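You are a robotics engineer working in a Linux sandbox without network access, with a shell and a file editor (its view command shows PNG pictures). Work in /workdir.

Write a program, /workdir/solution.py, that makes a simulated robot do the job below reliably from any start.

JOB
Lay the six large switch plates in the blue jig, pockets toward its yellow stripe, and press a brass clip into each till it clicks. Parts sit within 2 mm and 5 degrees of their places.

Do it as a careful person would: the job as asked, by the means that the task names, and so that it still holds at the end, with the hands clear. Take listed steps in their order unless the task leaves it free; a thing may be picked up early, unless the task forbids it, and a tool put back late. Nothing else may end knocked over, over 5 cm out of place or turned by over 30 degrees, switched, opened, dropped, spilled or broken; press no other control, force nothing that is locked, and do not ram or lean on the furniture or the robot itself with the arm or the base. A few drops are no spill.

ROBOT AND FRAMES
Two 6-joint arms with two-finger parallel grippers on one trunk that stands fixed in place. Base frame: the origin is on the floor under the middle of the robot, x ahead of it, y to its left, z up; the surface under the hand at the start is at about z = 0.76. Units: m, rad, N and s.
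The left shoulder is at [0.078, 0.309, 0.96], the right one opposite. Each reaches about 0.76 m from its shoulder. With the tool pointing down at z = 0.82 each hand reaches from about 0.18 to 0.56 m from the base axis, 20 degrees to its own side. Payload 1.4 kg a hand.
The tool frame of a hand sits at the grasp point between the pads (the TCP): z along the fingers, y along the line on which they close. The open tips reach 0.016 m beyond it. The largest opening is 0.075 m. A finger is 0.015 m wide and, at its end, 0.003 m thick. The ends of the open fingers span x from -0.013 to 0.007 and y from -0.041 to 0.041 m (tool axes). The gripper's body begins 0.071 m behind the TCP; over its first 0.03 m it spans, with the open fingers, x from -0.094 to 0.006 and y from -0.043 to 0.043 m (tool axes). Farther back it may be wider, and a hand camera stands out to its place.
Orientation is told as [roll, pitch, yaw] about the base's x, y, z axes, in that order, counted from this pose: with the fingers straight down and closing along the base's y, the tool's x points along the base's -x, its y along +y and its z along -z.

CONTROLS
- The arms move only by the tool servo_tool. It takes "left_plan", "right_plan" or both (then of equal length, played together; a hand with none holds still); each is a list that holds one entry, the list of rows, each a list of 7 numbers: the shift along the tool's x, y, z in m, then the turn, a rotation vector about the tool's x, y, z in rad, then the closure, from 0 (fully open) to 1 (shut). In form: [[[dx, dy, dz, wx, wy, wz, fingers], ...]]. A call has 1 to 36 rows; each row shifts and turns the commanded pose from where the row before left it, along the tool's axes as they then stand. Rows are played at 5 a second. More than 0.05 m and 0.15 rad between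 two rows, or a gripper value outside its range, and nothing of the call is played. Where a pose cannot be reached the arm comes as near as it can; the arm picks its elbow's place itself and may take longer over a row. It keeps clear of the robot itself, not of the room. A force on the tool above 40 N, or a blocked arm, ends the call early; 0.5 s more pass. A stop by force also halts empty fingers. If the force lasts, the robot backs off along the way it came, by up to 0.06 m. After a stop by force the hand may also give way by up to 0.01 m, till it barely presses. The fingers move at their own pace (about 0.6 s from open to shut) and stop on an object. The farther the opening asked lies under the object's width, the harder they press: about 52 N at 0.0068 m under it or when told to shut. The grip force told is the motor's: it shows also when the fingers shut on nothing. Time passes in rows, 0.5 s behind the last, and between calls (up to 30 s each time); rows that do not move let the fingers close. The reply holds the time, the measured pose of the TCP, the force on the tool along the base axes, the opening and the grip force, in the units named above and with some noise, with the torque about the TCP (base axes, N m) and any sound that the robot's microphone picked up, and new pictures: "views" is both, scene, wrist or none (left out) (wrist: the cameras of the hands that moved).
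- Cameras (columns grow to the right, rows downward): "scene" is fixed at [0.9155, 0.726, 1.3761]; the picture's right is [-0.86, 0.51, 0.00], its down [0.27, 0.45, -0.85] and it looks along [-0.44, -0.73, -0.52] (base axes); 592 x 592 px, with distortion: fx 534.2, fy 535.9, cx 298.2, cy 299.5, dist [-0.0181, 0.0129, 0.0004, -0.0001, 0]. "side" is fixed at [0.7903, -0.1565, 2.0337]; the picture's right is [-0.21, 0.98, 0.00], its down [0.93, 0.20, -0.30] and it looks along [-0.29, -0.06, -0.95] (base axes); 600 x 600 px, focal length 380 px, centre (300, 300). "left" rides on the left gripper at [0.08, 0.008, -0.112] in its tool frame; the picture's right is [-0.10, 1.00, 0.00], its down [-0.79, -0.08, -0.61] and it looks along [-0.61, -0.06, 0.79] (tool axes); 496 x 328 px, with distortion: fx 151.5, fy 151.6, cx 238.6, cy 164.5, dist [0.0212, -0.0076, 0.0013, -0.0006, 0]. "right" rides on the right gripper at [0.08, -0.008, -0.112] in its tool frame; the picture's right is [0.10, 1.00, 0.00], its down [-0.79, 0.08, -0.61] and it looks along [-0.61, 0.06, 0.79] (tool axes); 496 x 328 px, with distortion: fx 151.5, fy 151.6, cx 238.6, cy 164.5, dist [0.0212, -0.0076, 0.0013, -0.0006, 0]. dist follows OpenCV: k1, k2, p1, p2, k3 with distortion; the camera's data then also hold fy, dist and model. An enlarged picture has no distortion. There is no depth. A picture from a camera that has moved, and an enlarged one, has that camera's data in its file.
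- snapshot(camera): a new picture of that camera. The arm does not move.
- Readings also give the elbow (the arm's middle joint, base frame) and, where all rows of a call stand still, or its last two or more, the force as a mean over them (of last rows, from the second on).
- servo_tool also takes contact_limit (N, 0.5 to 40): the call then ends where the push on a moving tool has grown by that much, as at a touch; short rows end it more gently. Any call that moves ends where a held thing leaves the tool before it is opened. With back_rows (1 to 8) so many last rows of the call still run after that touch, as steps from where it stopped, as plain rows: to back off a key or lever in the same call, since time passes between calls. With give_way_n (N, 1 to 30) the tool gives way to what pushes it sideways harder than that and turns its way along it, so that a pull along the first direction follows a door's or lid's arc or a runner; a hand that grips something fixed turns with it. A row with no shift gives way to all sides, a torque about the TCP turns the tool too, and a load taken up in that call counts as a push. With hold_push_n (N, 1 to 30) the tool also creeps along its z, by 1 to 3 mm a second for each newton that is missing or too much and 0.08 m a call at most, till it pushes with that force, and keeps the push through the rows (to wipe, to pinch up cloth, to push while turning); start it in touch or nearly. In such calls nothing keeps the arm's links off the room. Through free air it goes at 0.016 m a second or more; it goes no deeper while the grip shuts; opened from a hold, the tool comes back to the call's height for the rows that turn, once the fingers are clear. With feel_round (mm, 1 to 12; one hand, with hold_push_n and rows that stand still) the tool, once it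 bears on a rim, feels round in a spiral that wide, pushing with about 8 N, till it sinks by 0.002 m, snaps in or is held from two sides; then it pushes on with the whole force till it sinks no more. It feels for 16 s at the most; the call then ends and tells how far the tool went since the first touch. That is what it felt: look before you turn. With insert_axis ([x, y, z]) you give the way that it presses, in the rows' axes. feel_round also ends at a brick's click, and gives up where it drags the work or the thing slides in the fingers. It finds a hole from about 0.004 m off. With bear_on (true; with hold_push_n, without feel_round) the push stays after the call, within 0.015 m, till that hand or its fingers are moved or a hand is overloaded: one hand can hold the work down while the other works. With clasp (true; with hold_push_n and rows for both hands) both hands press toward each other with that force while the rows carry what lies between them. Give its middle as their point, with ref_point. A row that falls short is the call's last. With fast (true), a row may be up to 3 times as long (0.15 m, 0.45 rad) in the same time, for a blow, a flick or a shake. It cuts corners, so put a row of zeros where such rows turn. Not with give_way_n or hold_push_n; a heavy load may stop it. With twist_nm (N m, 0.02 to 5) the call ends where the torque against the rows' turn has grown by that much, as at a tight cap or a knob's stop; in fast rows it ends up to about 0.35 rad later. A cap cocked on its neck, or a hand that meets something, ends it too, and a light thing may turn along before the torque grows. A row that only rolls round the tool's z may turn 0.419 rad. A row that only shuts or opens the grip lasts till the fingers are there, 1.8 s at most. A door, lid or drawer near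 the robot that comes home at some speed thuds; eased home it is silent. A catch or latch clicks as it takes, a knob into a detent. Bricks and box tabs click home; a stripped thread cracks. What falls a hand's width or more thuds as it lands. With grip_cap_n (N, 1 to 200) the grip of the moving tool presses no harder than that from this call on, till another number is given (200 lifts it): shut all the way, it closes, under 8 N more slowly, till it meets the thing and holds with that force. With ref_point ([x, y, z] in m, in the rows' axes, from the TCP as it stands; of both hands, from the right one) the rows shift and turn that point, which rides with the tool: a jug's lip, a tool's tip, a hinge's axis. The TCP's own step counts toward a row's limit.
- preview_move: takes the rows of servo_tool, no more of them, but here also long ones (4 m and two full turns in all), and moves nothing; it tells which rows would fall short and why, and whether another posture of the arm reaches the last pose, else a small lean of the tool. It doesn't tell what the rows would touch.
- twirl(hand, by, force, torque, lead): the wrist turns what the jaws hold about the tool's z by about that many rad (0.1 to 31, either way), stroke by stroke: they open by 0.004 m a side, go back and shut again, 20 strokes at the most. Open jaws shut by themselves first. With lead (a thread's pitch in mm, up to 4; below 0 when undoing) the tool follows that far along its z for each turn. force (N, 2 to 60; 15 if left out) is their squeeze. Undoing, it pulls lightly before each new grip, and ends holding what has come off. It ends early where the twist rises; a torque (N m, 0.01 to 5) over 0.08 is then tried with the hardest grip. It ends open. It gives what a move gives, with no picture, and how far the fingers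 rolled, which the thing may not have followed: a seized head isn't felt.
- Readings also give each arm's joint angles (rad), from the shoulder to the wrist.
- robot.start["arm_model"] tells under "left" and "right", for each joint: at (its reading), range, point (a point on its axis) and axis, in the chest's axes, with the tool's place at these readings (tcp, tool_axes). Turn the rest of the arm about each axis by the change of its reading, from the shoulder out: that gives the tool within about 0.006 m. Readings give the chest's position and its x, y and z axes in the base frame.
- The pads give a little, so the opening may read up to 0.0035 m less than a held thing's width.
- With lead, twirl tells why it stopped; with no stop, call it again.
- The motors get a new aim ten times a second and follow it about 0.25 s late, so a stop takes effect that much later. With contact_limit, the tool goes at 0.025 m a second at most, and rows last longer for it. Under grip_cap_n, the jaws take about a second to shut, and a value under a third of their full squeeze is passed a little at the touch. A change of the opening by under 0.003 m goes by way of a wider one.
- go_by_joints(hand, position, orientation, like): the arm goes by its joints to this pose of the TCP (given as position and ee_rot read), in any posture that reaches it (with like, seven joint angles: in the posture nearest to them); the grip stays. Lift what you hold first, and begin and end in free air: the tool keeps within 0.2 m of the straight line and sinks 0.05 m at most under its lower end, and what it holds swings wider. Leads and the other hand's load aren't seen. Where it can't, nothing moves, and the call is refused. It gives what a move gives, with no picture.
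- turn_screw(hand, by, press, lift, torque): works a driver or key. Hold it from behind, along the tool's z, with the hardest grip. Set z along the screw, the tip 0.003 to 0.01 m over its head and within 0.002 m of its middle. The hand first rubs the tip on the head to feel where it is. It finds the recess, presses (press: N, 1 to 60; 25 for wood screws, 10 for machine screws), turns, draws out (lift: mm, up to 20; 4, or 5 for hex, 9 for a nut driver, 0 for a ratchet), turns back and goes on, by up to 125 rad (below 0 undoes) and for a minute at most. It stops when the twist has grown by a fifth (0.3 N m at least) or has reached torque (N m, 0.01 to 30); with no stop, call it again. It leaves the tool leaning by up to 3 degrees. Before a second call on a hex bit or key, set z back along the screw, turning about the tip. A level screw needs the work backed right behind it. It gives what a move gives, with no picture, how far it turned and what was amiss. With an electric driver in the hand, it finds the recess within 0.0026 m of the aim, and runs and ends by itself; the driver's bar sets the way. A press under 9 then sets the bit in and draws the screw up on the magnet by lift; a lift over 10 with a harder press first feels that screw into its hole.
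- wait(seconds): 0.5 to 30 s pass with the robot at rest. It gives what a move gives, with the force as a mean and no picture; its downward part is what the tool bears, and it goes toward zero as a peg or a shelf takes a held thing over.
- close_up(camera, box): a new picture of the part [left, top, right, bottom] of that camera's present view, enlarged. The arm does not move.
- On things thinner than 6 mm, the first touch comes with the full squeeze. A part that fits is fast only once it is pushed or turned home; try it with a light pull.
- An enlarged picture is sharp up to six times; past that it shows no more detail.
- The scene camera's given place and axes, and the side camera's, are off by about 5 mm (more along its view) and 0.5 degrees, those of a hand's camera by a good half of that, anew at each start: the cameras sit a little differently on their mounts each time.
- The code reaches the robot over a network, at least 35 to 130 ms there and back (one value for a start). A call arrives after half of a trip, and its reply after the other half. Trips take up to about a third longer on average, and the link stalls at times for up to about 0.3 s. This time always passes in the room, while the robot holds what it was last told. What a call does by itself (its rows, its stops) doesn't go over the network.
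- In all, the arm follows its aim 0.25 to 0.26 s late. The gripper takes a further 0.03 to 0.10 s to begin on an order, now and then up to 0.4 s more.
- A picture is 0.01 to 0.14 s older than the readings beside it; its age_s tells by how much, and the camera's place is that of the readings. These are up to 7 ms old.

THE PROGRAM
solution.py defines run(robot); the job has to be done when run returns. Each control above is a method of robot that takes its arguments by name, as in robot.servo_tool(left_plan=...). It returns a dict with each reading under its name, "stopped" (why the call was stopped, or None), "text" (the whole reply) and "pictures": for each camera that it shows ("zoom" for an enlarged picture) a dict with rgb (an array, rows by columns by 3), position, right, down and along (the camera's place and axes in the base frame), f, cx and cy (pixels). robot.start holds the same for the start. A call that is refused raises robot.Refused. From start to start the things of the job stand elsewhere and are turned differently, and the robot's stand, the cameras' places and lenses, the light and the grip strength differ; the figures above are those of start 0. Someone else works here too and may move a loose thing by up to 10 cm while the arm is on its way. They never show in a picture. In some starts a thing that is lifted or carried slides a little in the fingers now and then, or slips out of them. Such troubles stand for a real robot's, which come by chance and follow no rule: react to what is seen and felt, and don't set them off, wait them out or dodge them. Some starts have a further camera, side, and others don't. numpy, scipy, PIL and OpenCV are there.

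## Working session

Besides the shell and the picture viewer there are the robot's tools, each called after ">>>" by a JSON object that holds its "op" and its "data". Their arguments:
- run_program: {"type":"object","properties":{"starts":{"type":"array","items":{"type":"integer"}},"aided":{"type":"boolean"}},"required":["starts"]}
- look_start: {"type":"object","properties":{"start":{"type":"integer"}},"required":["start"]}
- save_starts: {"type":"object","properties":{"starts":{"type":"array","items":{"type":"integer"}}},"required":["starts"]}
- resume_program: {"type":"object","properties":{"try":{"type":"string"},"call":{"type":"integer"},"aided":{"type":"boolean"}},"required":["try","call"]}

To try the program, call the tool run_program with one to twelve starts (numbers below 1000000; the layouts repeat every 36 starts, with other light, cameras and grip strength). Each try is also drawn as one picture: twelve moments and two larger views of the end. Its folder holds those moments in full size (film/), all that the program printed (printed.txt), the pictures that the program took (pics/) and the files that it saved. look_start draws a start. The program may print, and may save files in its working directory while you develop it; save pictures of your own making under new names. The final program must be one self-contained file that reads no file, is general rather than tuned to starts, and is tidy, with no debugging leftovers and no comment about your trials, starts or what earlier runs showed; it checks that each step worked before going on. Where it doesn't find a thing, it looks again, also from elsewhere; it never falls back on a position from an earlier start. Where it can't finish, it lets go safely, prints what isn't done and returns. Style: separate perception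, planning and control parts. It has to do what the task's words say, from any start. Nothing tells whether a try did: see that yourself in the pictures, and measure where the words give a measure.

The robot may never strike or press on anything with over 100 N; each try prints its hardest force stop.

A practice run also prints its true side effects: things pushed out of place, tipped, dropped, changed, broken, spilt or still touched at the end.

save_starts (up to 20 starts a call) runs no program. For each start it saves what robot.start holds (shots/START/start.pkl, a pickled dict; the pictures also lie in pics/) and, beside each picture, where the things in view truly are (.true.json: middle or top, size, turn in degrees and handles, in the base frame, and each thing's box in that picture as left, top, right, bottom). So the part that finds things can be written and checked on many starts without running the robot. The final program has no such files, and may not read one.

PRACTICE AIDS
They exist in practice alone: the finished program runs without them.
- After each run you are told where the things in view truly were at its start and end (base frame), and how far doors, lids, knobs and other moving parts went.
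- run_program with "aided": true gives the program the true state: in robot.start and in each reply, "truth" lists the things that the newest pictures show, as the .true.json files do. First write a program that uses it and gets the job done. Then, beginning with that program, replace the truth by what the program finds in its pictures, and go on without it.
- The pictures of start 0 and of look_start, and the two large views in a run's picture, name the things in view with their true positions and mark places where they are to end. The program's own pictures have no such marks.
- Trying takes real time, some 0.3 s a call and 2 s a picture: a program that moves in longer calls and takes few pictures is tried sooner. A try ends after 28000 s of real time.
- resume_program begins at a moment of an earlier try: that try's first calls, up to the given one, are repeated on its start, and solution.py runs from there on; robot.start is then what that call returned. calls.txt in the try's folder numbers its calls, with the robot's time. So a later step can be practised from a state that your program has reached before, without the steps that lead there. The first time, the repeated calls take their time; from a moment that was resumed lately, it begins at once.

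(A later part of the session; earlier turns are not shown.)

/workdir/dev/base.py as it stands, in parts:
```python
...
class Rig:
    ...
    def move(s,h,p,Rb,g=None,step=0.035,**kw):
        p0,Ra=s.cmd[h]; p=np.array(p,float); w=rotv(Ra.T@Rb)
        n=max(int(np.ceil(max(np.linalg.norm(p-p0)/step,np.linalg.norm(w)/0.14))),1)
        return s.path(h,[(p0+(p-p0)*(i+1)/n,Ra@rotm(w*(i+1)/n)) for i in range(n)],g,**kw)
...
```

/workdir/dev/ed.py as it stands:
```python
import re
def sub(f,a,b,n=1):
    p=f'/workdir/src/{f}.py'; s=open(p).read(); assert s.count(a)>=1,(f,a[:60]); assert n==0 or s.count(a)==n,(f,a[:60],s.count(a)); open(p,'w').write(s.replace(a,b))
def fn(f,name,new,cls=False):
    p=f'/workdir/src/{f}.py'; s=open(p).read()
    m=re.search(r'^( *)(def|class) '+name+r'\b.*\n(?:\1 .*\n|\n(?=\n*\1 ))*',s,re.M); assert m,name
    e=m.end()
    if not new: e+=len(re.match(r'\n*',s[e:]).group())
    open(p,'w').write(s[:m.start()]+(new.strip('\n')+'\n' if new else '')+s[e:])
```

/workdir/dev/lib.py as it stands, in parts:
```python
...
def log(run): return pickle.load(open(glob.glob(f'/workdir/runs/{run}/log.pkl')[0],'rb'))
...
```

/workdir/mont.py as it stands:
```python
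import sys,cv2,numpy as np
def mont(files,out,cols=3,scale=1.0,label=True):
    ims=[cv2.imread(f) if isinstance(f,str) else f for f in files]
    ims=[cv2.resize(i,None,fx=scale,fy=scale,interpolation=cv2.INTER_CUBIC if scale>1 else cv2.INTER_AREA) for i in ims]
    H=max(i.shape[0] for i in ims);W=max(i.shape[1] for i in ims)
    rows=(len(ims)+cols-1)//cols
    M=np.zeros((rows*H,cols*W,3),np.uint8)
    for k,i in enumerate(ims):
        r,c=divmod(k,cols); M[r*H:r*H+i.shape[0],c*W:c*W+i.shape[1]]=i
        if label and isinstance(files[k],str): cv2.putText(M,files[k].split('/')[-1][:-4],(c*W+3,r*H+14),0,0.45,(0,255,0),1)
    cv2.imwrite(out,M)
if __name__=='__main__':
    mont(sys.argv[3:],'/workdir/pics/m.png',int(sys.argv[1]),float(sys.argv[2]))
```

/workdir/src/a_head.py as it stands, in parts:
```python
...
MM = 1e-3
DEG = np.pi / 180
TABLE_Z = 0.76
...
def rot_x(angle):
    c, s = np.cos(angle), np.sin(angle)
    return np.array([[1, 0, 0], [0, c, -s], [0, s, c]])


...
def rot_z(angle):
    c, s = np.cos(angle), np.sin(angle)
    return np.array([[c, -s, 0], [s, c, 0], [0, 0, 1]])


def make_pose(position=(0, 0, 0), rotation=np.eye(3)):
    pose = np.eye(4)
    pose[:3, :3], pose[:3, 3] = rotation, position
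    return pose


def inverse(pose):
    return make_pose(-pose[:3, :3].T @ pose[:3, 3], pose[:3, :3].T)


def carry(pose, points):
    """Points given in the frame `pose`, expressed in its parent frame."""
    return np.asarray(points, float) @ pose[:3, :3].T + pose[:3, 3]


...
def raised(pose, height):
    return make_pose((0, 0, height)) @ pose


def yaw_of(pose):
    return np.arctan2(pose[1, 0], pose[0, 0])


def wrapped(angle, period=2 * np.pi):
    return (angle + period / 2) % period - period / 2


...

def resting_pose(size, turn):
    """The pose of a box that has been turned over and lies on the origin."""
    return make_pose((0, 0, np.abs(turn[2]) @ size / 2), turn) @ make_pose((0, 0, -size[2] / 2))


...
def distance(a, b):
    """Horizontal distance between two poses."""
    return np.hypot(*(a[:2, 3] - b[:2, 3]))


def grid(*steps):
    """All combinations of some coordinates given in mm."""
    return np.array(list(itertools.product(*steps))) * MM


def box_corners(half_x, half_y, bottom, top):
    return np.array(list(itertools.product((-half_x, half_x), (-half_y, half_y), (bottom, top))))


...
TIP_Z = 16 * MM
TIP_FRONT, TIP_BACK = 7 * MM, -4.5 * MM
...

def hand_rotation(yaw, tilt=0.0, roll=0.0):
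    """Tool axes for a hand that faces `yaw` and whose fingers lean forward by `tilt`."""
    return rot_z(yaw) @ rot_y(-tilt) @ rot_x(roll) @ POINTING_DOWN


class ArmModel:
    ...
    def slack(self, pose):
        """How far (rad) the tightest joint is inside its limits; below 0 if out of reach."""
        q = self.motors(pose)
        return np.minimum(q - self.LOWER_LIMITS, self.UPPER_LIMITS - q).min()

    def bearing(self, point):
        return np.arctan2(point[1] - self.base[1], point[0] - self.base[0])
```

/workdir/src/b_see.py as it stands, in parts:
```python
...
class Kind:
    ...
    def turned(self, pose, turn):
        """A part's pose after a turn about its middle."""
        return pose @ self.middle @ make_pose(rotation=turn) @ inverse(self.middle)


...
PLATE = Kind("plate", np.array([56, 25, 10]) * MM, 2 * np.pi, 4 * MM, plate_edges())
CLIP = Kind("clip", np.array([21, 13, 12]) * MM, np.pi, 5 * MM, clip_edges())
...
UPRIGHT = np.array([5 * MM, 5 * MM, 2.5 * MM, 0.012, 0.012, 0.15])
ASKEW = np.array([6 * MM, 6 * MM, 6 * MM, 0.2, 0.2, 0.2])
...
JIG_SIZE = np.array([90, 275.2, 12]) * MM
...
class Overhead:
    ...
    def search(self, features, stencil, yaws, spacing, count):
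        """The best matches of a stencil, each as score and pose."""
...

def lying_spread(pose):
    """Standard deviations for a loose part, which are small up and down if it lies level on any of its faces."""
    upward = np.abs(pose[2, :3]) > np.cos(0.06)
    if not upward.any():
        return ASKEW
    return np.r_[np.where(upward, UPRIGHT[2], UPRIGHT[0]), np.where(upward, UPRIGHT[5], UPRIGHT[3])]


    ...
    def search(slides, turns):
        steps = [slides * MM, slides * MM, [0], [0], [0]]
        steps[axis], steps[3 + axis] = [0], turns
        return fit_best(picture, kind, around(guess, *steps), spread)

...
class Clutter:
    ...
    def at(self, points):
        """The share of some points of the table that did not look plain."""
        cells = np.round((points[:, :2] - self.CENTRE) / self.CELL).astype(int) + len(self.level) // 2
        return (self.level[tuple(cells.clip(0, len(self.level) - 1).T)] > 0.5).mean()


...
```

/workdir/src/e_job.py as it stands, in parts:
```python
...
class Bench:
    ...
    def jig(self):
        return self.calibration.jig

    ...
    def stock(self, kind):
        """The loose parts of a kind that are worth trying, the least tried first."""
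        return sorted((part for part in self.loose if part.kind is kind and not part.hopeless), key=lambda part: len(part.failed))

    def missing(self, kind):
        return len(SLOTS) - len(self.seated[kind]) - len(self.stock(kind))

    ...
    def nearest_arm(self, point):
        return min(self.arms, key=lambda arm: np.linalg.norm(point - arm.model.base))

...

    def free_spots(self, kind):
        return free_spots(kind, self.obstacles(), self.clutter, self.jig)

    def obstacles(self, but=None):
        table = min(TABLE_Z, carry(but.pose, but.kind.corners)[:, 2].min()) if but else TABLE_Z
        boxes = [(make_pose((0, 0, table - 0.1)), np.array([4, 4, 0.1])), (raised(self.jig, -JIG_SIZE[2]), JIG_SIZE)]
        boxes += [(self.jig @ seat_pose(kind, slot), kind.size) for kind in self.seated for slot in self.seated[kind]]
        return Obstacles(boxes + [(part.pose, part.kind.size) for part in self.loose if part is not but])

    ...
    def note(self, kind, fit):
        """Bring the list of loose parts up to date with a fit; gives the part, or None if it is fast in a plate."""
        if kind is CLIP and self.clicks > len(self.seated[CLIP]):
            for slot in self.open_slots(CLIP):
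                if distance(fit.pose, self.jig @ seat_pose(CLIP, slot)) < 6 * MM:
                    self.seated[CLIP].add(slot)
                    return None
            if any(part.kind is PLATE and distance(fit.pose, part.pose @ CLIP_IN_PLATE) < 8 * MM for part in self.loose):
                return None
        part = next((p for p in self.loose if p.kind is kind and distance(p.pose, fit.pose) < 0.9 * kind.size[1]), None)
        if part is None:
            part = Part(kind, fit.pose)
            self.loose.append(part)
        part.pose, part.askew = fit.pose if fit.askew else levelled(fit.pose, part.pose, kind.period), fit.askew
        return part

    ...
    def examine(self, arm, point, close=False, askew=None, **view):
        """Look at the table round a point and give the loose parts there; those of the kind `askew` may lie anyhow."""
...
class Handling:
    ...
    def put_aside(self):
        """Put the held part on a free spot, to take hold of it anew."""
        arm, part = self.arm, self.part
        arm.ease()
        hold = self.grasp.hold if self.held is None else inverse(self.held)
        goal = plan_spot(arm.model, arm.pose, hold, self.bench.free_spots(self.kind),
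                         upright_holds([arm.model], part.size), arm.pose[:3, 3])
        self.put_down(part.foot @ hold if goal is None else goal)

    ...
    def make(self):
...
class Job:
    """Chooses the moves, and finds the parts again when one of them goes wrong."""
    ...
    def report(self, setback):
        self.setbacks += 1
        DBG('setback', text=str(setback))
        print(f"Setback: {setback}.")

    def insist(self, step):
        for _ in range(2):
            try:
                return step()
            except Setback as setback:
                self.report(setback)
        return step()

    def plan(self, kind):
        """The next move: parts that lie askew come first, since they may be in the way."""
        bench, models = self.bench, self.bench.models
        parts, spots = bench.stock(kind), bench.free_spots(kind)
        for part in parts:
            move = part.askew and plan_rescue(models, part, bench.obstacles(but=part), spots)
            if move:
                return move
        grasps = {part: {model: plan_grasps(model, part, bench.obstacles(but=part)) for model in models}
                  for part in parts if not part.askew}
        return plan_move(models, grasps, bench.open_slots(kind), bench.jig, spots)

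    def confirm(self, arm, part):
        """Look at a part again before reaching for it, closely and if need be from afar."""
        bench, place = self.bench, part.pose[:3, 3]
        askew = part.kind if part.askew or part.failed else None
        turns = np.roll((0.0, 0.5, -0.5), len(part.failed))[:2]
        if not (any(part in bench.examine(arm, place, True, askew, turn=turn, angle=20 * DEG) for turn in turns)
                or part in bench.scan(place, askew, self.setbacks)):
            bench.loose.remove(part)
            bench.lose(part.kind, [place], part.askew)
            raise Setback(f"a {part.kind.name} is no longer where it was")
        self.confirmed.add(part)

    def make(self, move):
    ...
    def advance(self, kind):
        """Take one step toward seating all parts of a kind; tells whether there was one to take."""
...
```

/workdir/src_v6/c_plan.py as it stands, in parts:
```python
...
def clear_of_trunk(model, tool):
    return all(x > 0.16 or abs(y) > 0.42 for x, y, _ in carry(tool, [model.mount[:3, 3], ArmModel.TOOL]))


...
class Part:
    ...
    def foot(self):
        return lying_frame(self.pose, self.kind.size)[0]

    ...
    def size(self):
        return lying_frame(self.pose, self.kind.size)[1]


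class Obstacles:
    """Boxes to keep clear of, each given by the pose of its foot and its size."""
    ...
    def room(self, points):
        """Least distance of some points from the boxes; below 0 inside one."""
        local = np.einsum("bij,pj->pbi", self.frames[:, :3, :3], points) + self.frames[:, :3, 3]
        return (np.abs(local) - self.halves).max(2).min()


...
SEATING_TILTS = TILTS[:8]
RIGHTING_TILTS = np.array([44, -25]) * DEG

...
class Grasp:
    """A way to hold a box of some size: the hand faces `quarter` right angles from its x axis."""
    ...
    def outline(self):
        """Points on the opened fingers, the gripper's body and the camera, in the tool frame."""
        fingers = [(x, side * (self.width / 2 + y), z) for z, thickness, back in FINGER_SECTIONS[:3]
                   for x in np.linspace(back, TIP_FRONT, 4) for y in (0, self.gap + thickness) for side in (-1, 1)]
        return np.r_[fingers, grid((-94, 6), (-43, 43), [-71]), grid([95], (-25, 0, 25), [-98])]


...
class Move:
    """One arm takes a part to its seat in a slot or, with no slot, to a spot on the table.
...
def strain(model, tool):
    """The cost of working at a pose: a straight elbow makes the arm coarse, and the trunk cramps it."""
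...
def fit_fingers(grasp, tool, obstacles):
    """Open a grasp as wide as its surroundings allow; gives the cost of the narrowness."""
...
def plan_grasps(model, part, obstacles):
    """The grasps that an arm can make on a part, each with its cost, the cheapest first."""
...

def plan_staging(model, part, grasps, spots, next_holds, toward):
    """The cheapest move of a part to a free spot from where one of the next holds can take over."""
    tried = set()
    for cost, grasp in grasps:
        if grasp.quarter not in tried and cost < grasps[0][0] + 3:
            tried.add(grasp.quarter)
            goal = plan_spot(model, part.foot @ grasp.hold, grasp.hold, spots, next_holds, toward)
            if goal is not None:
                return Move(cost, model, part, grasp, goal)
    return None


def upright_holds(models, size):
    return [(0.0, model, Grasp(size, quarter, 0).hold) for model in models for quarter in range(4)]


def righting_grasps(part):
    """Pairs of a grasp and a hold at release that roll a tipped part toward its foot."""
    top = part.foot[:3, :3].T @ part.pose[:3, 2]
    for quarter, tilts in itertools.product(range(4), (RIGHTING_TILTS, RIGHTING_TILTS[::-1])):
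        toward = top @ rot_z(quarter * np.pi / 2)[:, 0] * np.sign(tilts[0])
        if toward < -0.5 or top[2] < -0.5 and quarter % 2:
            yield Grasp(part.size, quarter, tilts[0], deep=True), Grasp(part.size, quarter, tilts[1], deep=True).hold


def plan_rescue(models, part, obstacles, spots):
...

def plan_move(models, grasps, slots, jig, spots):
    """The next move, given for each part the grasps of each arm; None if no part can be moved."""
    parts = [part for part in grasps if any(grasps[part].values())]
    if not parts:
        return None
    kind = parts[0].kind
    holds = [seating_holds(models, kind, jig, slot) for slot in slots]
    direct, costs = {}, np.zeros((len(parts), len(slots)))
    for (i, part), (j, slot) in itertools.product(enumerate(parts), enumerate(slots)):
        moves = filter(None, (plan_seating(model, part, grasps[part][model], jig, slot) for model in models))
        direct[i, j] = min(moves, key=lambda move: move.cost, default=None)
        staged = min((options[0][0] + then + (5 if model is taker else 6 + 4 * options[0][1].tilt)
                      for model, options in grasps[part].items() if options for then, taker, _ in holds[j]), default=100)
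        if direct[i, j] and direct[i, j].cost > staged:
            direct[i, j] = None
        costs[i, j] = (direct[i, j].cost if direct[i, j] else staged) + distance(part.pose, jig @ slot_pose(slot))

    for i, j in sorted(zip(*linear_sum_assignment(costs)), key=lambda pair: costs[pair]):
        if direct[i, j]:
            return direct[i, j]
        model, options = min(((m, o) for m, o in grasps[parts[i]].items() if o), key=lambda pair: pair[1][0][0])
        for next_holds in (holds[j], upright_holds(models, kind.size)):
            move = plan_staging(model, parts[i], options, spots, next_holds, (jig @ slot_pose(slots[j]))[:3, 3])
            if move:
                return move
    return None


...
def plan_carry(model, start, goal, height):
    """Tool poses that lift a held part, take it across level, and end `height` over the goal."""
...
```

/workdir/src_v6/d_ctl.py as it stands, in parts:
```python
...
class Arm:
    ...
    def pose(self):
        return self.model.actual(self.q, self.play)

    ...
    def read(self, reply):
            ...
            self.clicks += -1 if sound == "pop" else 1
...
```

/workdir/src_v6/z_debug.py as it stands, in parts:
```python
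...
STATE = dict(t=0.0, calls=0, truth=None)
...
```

View /workdir/pics/m.png

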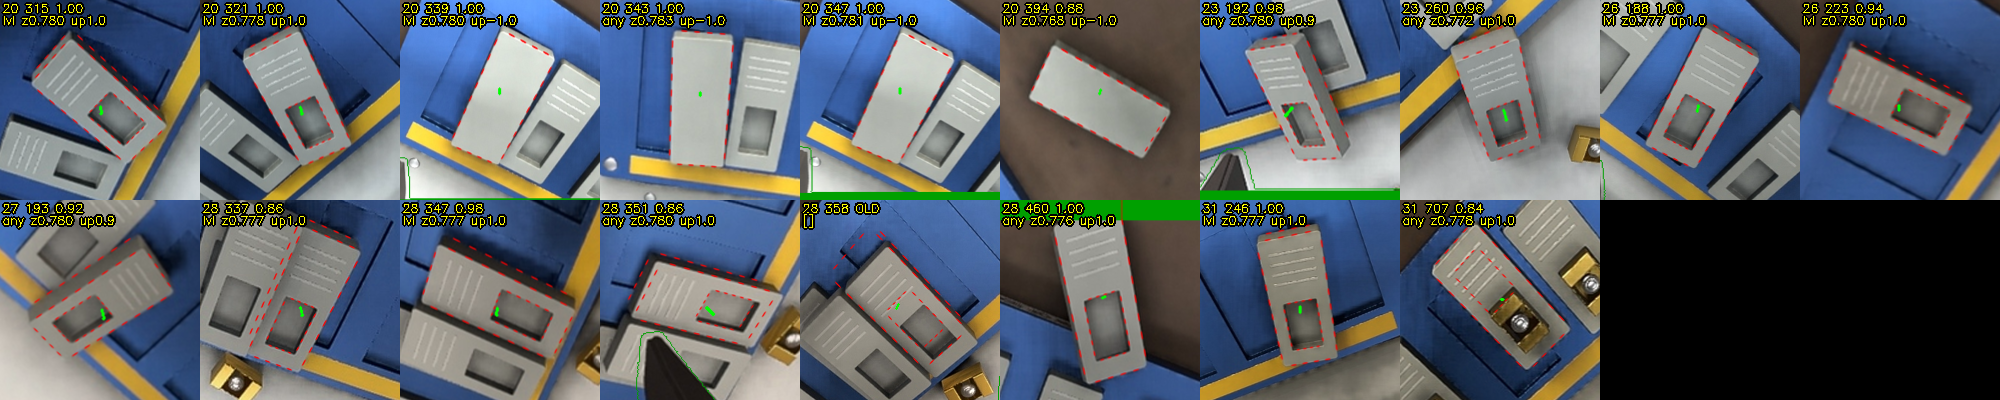

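```bash
cd /workdir; cat > /tmp/e7.py <<'E'
exec(open('/workdir/dev/ed.py').read())
sub('a_head','''

def hand_rotation(''','''
# Points on the gripper's body and on its camera, in the tool frame.
HAND_BULK = np.r_[grid(range(-94, 7, 20), np.linspace(-43, 43, 5), [-71]), grid((75, 95), (-25, 0, 25), [-98])]


def hand_rotation(''')
sub('c_plan','''        return np.r_[fingers, grid((-94, 6), (-43, 43), [-71]), grid([95], (-25, 0, 25), [-98])]
''','''        return np.r_[fingers, HAND_BULK]

    def rolled(self, tilt):
        """The tool's pose over a spot on which the held box comes to rest when the hand leans by another tilt."""
        hold = make_pose(rotation=hand_rotation(self.quarter * np.pi / 2, tilt))
        box = carry(hold @ inverse(self.hold), box_corners(*self.size[:2] / 2, 0, self.size[2]))
        tips = carry(hold, [(x, 0, TIP_Z) for x in (TIP_FRONT, TIP_BACK)])
        return make_pose(-np.r_[box.mean(0)[:2], np.r_[box, tips][:, 2].min()]) @ hold
''')
sub('c_plan','RIGHTING_TILTS = np.array([44, -25]) * DEG','RIGHTING_TILTS = {PLATE: np.array([47, -33]) * DEG, CLIP: np.array([42, -25]) * DEG}')
fn('c_plan','free_spots','''
class FreeSpace:
    """The spots near the jig where a part of some kind can be put down and taken up again at any angle."""

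    def __init__(self, kind, obstacles, clutter, jig):
        self.obstacles, self.clutter = obstacles, clutter
        radius = np.hypot(*kind.size[:2]) / 2 + 0.02
        disc = np.array([(x, y, 5 * MM) for x, y in itertools.product(np.linspace(-radius, radius, 17), repeat=2)
                         if np.hypot(x, y) <= radius])
        spots = grid(np.arange(260, 600, 20), np.arange(-420, 421, 20), [0]) + (0, jig[1, 3], TABLE_Z)
        self.spots = [spot for spot in spots if clutter.at(spot + disc) < 0.012 and obstacles.room(spot + disc) > 0]

    def risk(self, tool):
        """The cost of bringing a leaning hand's body or camera down near known or unknown things."""
        bulk = carry(tool, HAND_BULK)
        low = bulk[bulk[:, 2] < TABLE_Z + 0.04]
        if not len(low):
            return 0.0
        beneath = (low[:, None] + grid(*[range(-12, 13, 4)] * 2, [0])).reshape(-1, 3)
        return np.inf if self.obstacles.room(low) < 8 * MM else min(10 * self.clutter.at(beneath), 1.5)
''')
fn('c_plan','plan_spot','''
def plan_spot(model, tool, hold, space, next_holds, toward):
    """The tool pose that puts down a part now held at `tool` where one of the next holds can take over, or None."""
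    def suits(model, tool, limit):
        effort = strain(model, tool)
        return effort < limit and effort + space.risk(tool) < limit

    facing = np.arctan2(-hold[0, 1], hold[1, 1])
    spots = sorted(space.spots, key=lambda spot: np.linalg.norm(spot - tool[:3, 3]) + np.linalg.norm(spot - toward))
    for limit, spot, turn in itertools.product((0.6, 2.3), spots, np.array([0, 30, -30, 60, -60, 90, -90]) * DEG):
        goal = make_pose(spot, rot_z(model.bearing(spot) + turn - facing))
        if (suits(model, goal @ hold, limit) and any(suits(other, goal @ then, limit) for _, other, then in next_holds)
                and all(model.slack(step) > -0.01 and clear_of_trunk(model, step)
                        for step in plan_carry(model, tool, goal @ hold, 0.028))):
            return goal @ hold
    return None
''')
fn('c_plan','righting_grasps','''
def righting_grasps(part):
    """Pairs of a grasp and a hold at release that roll a tipped part toward its foot."""
    top, both = part.foot[:3, :3].T @ part.pose[:3, 2], RIGHTING_TILTS[part.kind]
    for quarter, (first, last) in itertools.product(range(4), (both, both[::-1])):
        if top @ rot_z(quarter * np.pi / 2)[:, 0] * np.sign(first) < -0.5 or top[2] < -0.5 and quarter % 2:
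            grasp = Grasp(part.size, quarter, first, deep=True)
            yield grasp, grasp.rolled(last)
''')
fn('c_plan','plan_rescue','''
def plan_rescue(models, part, obstacles, space):
    """A move that takes a part that lies askew to a free spot, rolling it over if it has tipped; or None."""
    place, righting = part.pose[:3, 3], list(righting_grasps(part))
    on_table = part.foot[2, 3] < TABLE_Z + 6 * MM and lies_level(part.pose)
    for (grasp, release), model in itertools.product(righting if on_table else (), models):
        tool = part.foot @ grasp.hold
        if strain(model, tool) + space.risk(tool) + fit_fingers(grasp, tool, obstacles) + len(part.failed) < 3:
            goal = plan_spot(model, tool, release, space, upright_holds(models, part.size), place)
            if goal is not None:
                return Move(0.0, model, part, grasp, goal)
    next_holds = [(0.0, model, grasp.hold) for model in models for grasp, _ in righting]
    moves = [plan_staging(model, part, plan_grasps(model, part, obstacles), space,
                          next_holds or upright_holds(models, part.size), place) for model in models]
    return min(filter(None, moves), key=lambda move: move.cost, default=None)
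''')
sub('c_plan','grasps, spots, next_holds','grasps, space, next_holds')
sub('c_plan','grasp.hold, spots, next_holds','grasp.hold, space, next_holds')
sub('c_plan','slots, jig, spots)','slots, jig, space)')
sub('c_plan','options, spots, next_holds','options, space, next_holds')
sub('e_job','''    def free_spots(self, kind):
        return free_spots(kind,''','''    def free_space(self, kind):
        return FreeSpace(kind,''')
sub('e_job','free_spots(','free_space(',0)
sub('e_job','parts, spots = ','parts, space = ')
sub('e_job','(but=part), spots)','(but=part), space)')
sub('e_job','bench.jig, spots)','bench.jig, space)')
sub('a_head','''def resting_pose(''','''def lies_level(pose):
    """Tell whether one of a pose's axes is upright."""
    return np.abs(pose[2, :3]).max() > np.cos(0.06)


def resting_pose(''')
fn('b_see','lying_spread','''
def lying_spread(pose):
    """Standard deviations for a loose part; up and down they are small if it lies level on any of its faces."""
    upward = np.abs(pose[2, :3]) > 0.9
    level = np.r_[np.where(upward, UPRIGHT[2], UPRIGHT[0]), np.where(upward, UPRIGHT[5], UPRIGHT[3])]
    return level if lies_level(pose) else ASKEW
''')
sub('e_job','''        part = next((p for p in self.loose if p.kind is kind and distance(p.pose, fit.pose) < 0.9 * kind.size[1]), None)
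''','''        part = next((part for part in self.loose if part.kind is kind
                     and distance(part.pose @ kind.middle, fit.pose @ kind.middle) < 0.9 * kind.size[1]), None)
''')
sub('e_job','''        turns = np.roll((0.0, 0.5, -0.5), len(part.failed))[:2]
        if not (any(part in bench.examine(arm, place, True, askew, turn=turn, angle=20 * DEG) for turn in turns)
''','''        broadside = np.clip(wrapped(yaw_of(part.pose) + np.pi / 2 - arm.model.bearing(place), np.pi), -0.9, 0.9)
        views = [dict(turn=turn + broadside * part.askew, tilt=0.2 * part.askew, angle=20 * DEG)
                 for turn in np.roll((0.0, 0.5, -0.5), len(part.failed))[:2]]
        if not (any(part in bench.examine(arm, place, True, askew, **view) for view in views)
''')
E
python3 /tmp/e7.py; grep -n "spots" src/*.py; cat dev/simplan.py; cat build.py
```

```text
src/b_see.py:530:    """Places of spots of brass, outside some known solids and outside patches over the `largest` area."""
src/b_see.py:535:    spots = cv2.GaussianBlur(brass, (0, 0), 6) - cv2.GaussianBlur(brass, (0, 0), 16)
src/b_see.py:536:    peaks = overhead.peaks(spots, 0.014, 10)
src/c_plan.py:254:    """The spots near the jig where a part of some kind can be put down and taken up again at any angle."""
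src/c_plan.py:261:        spots = grid(np.arange(260, 600, 20), np.arange(-420, 421, 20), [0]) + (0, jig[1, 3], TABLE_Z)
src/c_plan.py:262:        self.spots = [spot for spot in spots if clutter.at(spot + disc) < 0.012 and obstacles.room(spot + disc) > 0]
src/c_plan.py:281:    spots = sorted(space.spots, key=lambda spot: np.linalg.norm(spot - tool[:3, 3]) + np.linalg.norm(spot - toward))
src/c_plan.py:282:    for limit, spot, turn in itertools.product((0.6, 2.3), spots, np.array([0, 30, -30, 60, -60, 90, -90]) * DEG):
exec(open('/workdir/dev/lib.py').read())
import time
st=pickle.load(open('shots/0/start.pkl','rb')); JT=pickle.load(open('dev/jigtrue.pkl','rb'))
class R: start=st
for s in map(int,sys.argv[1:]):
    job=Job(R); b=job.bench; b.calibration.jig=make_pose((*JT[s],0.772)); t0=time.time()
    b.clutter.level[:]=0; b.clutter.level[int((JT[s][0]+0.07-0.45)/0.002)+275:]=1
    for t in TR[s]:
        if 'large' in t['name'] or 'brass' in t['name']:
            b.loose.append(Part(PLATE if 'large' in t['name'] else CLIP,make_pose((*t['centre'][:2],0.76),rot_z(t['yaw']*DEG))))
    out=[]
    for kind in (PLATE,CLIP):
        for n in range(20):
            if len(b.seated[kind])==6: break
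            m=job.plan(kind)
            if m is None: out.append('NONE'); break
            g=m.grasp; out.append('%s%s%s%s%s'%('RL'[m.model.side>0],g.quarter,'t%d'%round(g.tilt/DEG) if g.tilt else '','!%.0f'%m.cost if m.cost>3.5 else '','>%d'%m.slot if m.slot is not None else '>s'))
            if m.slot is None: m.part.pose=m.goal@inverse(m.grasp.hold)
            else: b.loose.remove(m.part); b.seated[kind].add(m.slot)
        out.append('|')
    print(s,len(out)-2,'%.0fs'%(time.time()-t0),' '.join(out),flush=True)
import sys,re
parts=['a_head','b_see','c_plan','d_ctl','e_job']
src=''.join(open(f'/workdir/src/{p}.py').read() for p in parts)
if len(sys.argv)>1 and sys.argv[1]=='final':
    src=''.join(l for l in src.splitlines(True) if 'DBG(' not in l)
else:
    src+=open('/workdir/src/z_debug.py').read()
    for a in sys.argv[1:]: src+=open(f'/workdir/src/{a}.py').read()
open('/workdir/solution.py','w').write(src); compile(src,'s','exec')
```

```bash
cd /workdir; (OMP_NUM_THREADS=1 python3 dev/simplan.py 2 3 30 35 6 > /tmp/o1.txt &  OMP_NUM_THREADS=1 python3 dev/simplan.py 12 15 20 9 27 > /tmp/o2.txt; wait); cat /tmp/o1.txt /tmp/o2.txt
cat > /tmp/t7.py <<'E'
exec(open('/workdir/dev/lib.py').read())
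for run in sys.argv[1:]:
    try: L=log(run)
    except Exception: continue
    J=[e for e in L if e['tag']=='cal']
    if not J: continue
    J=J[0]['jig']; O=Obstacles([(raised(J,-.012),JIG_SIZE+(0,0,.012))])
    for e in L:
        if e['tag']=='move' and e['slot'] is None and not e.get('askew'):
            b=carry(e['goal'],HAND_BULK)
            if b[:,2].min()<0.80: print(run,e['call'],e['kind'],round(e['grasp'][1]/DEG),'low %.3f room %.3f'%(b[:,2].min()-.76,O.room(b)),b[b[:,2].argmin()][:2])
E
python3 /tmp/t7.py $(ls runs | grep -E "^0(19|2.)_")
```

```text
2 15 14s R0>0 R0>1 R0t6>2 R1t18>5 R1t18>4 R1t33!6>s R0>3 | R0t12>1 L0t15>5 L2t21>4 R3t18>3 L1t39!7>s R1>2 L0t48!12>s R0>0 |
3 14 14s R0>0 R0t6>3 R0t15>4 R0t21!4>5 R2t21>s R1>1 R1t48!10>s R0>2 | R0>0 L0>5 L2>4 L0t6>3 L0t9>2 L3t21!4>1 |
30 13 13s R0>2 R0>1 R0t9>4 R3>0 R1t21>5 R0t48!10>s R0>3 | R2>0 L2t6>5 L0t12>3 L2t15>4 R0t18>1 L0t21!4>2 |
35 13 13s R0>3 R0>0 R1>2 R1>1 R0t12>5 R2t48!10>s R1>4 | L0>5 L0t3>4 R2t6>1 L2t9>3 R0t18>0 L1t21>2 |
6 12 13s R0>0 R0t6>1 R1>2 R1t6>3 R0t21>5 R0t21!4>4 | L0>5 L0>4 L0t6>3 R3t12>0 L0t18>2 L0t21!4>1 |
12 14 13s R0>1 R0>0 R0t12>2 R0t21!4>3 R2>s L0>5 R0t21!8>4 | L2>3 L0>5 L2>4 L1t6>1 L2t15>0 L0t36!6>s L0>2 |
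15 15 17s R1>0 R1t18>1 R1t21>2 R0t21>3 R0>s L0>4 R3t30!4>s L1>5 | L0>5 L0>4 L2t9>2 L2t15>1 R0t21>0 L1t30!5>s L0t6>3 |
20 13 14s R0>1 R0t3>4 R1>2 R3>0 R0t15>5 R2t30!4>s R1>3 | L0>5 L2>4 L2t9>3 L0t18>2 R1t21!6>0 L2t21!9>1 |
9 14 13s R0>0 R0t9>1 R0t18>2 R1t21!4>3 R0>s L0>4 R2t42!7>s L3>5 | L2>3 L0>5 L2>4 L0>1 L0t12>2 L2t21!7>0 |
27 13 13s R0>1 R0>0 R0>2 R1t6>3 R0t21!4>5 R3t21>s L3>4 | L0>4 L0>5 L2>3 L0t9>2 L2t18>1 L2t21!4>0 |
019_start13 258 plate 45 low 0.022 room 0.056 [ 0.276 -0.044]
019_start13 302 plate 45 low 0.022 room 0.057 [ 0.262 -0.116]
019_start16 286 plate 42 low 0.029 room 0.015 [ 0.379 -0.192]
019_start3 386 plate 45 low 0.022 room 0.036 [ 0.391 -0.224]
019_start3 411 plate 39 low 0.037 room 0.036 [ 0.393 -0.223]
019_start3 423 plate 39 low 0.037 room 0.036 [ 0.393 -0.223]
019_start9 318 plate 42 low 0.029 room 0.005 [ 0.4   -0.085]
020_start16 277 plate 42 low 0.029 room 0.015 [ 0.379 -0.192]
```

```bash
cd /workdir; cat > src/x7.py <<'E'

# ---- a plate and a clip are tipped on purpose, then righted (development only)
LIMIT = 1700
def _tip(job, part):
    bench = job.bench
    job.confirm(bench.nearest_arm(part.pose[:3, 3]), part)
    true = part.pose
    if part.kind is CLIP and not part.askew:
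        part.pose = CLIP.turned(true, rot_x(np.pi)); part.askew = True
        move = plan_rescue(bench.models, part, bench.obstacles(but=part), bench.free_space(part.kind))
        foot = part.foot; part.pose = true
        if abs(wrapped(yaw_of(foot) - yaw_of(part.foot))) > 1: part.pose = true @ make_pose(rotation=rot_z(np.pi))
    else:
        part.pose = part.kind.turned(true, rot_x(np.pi)); part.askew = True
        move = plan_rescue(bench.models, part, bench.obstacles(but=part), bench.free_space(part.kind))
    print('tip', part.kind.name, move and round(move.grasp.tilt / DEG))
    job.make(move)
    bench.search(part.kind, 0)
def _work(self):
    bench = self.bench
    self.insist(bench.calibrate); self.insist(bench.survey)
    for kind in (PLATE, CLIP):
        part = min(bench.stock(kind), key=lambda p: abs(np.hypot(*(p.pose[:3, 3] - bench.nearest_arm(p.pose[:3, 3]).model.base)[:2]) - 0.4))
        try:
            _tip(self, part)
            odd = [p for p in bench.stock(kind) if p.askew]
            print('after tip', [p.pose[:3, 2] for p in odd], bench.missing(kind), STATE['t'])
            if odd and kind is PLATE: _tip(self, odd[0])
        except Setback as s: print(s)
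        for _ in range(16):
            odd = [p for p in bench.stock(kind) if p.askew]
            if not odd and not bench.leads[kind]: break
            try: self.advance(kind)
            except Setback as s: self.report(s)
        print(kind.name, 'askew left', len(odd), 'missing', bench.missing(kind), STATE['t'])
Job.work = _work
E
python3 build.py x7; python3 /tmp/names.py | head
```

```text
unused globals []
stored never read set()
unknown attrs set()
```

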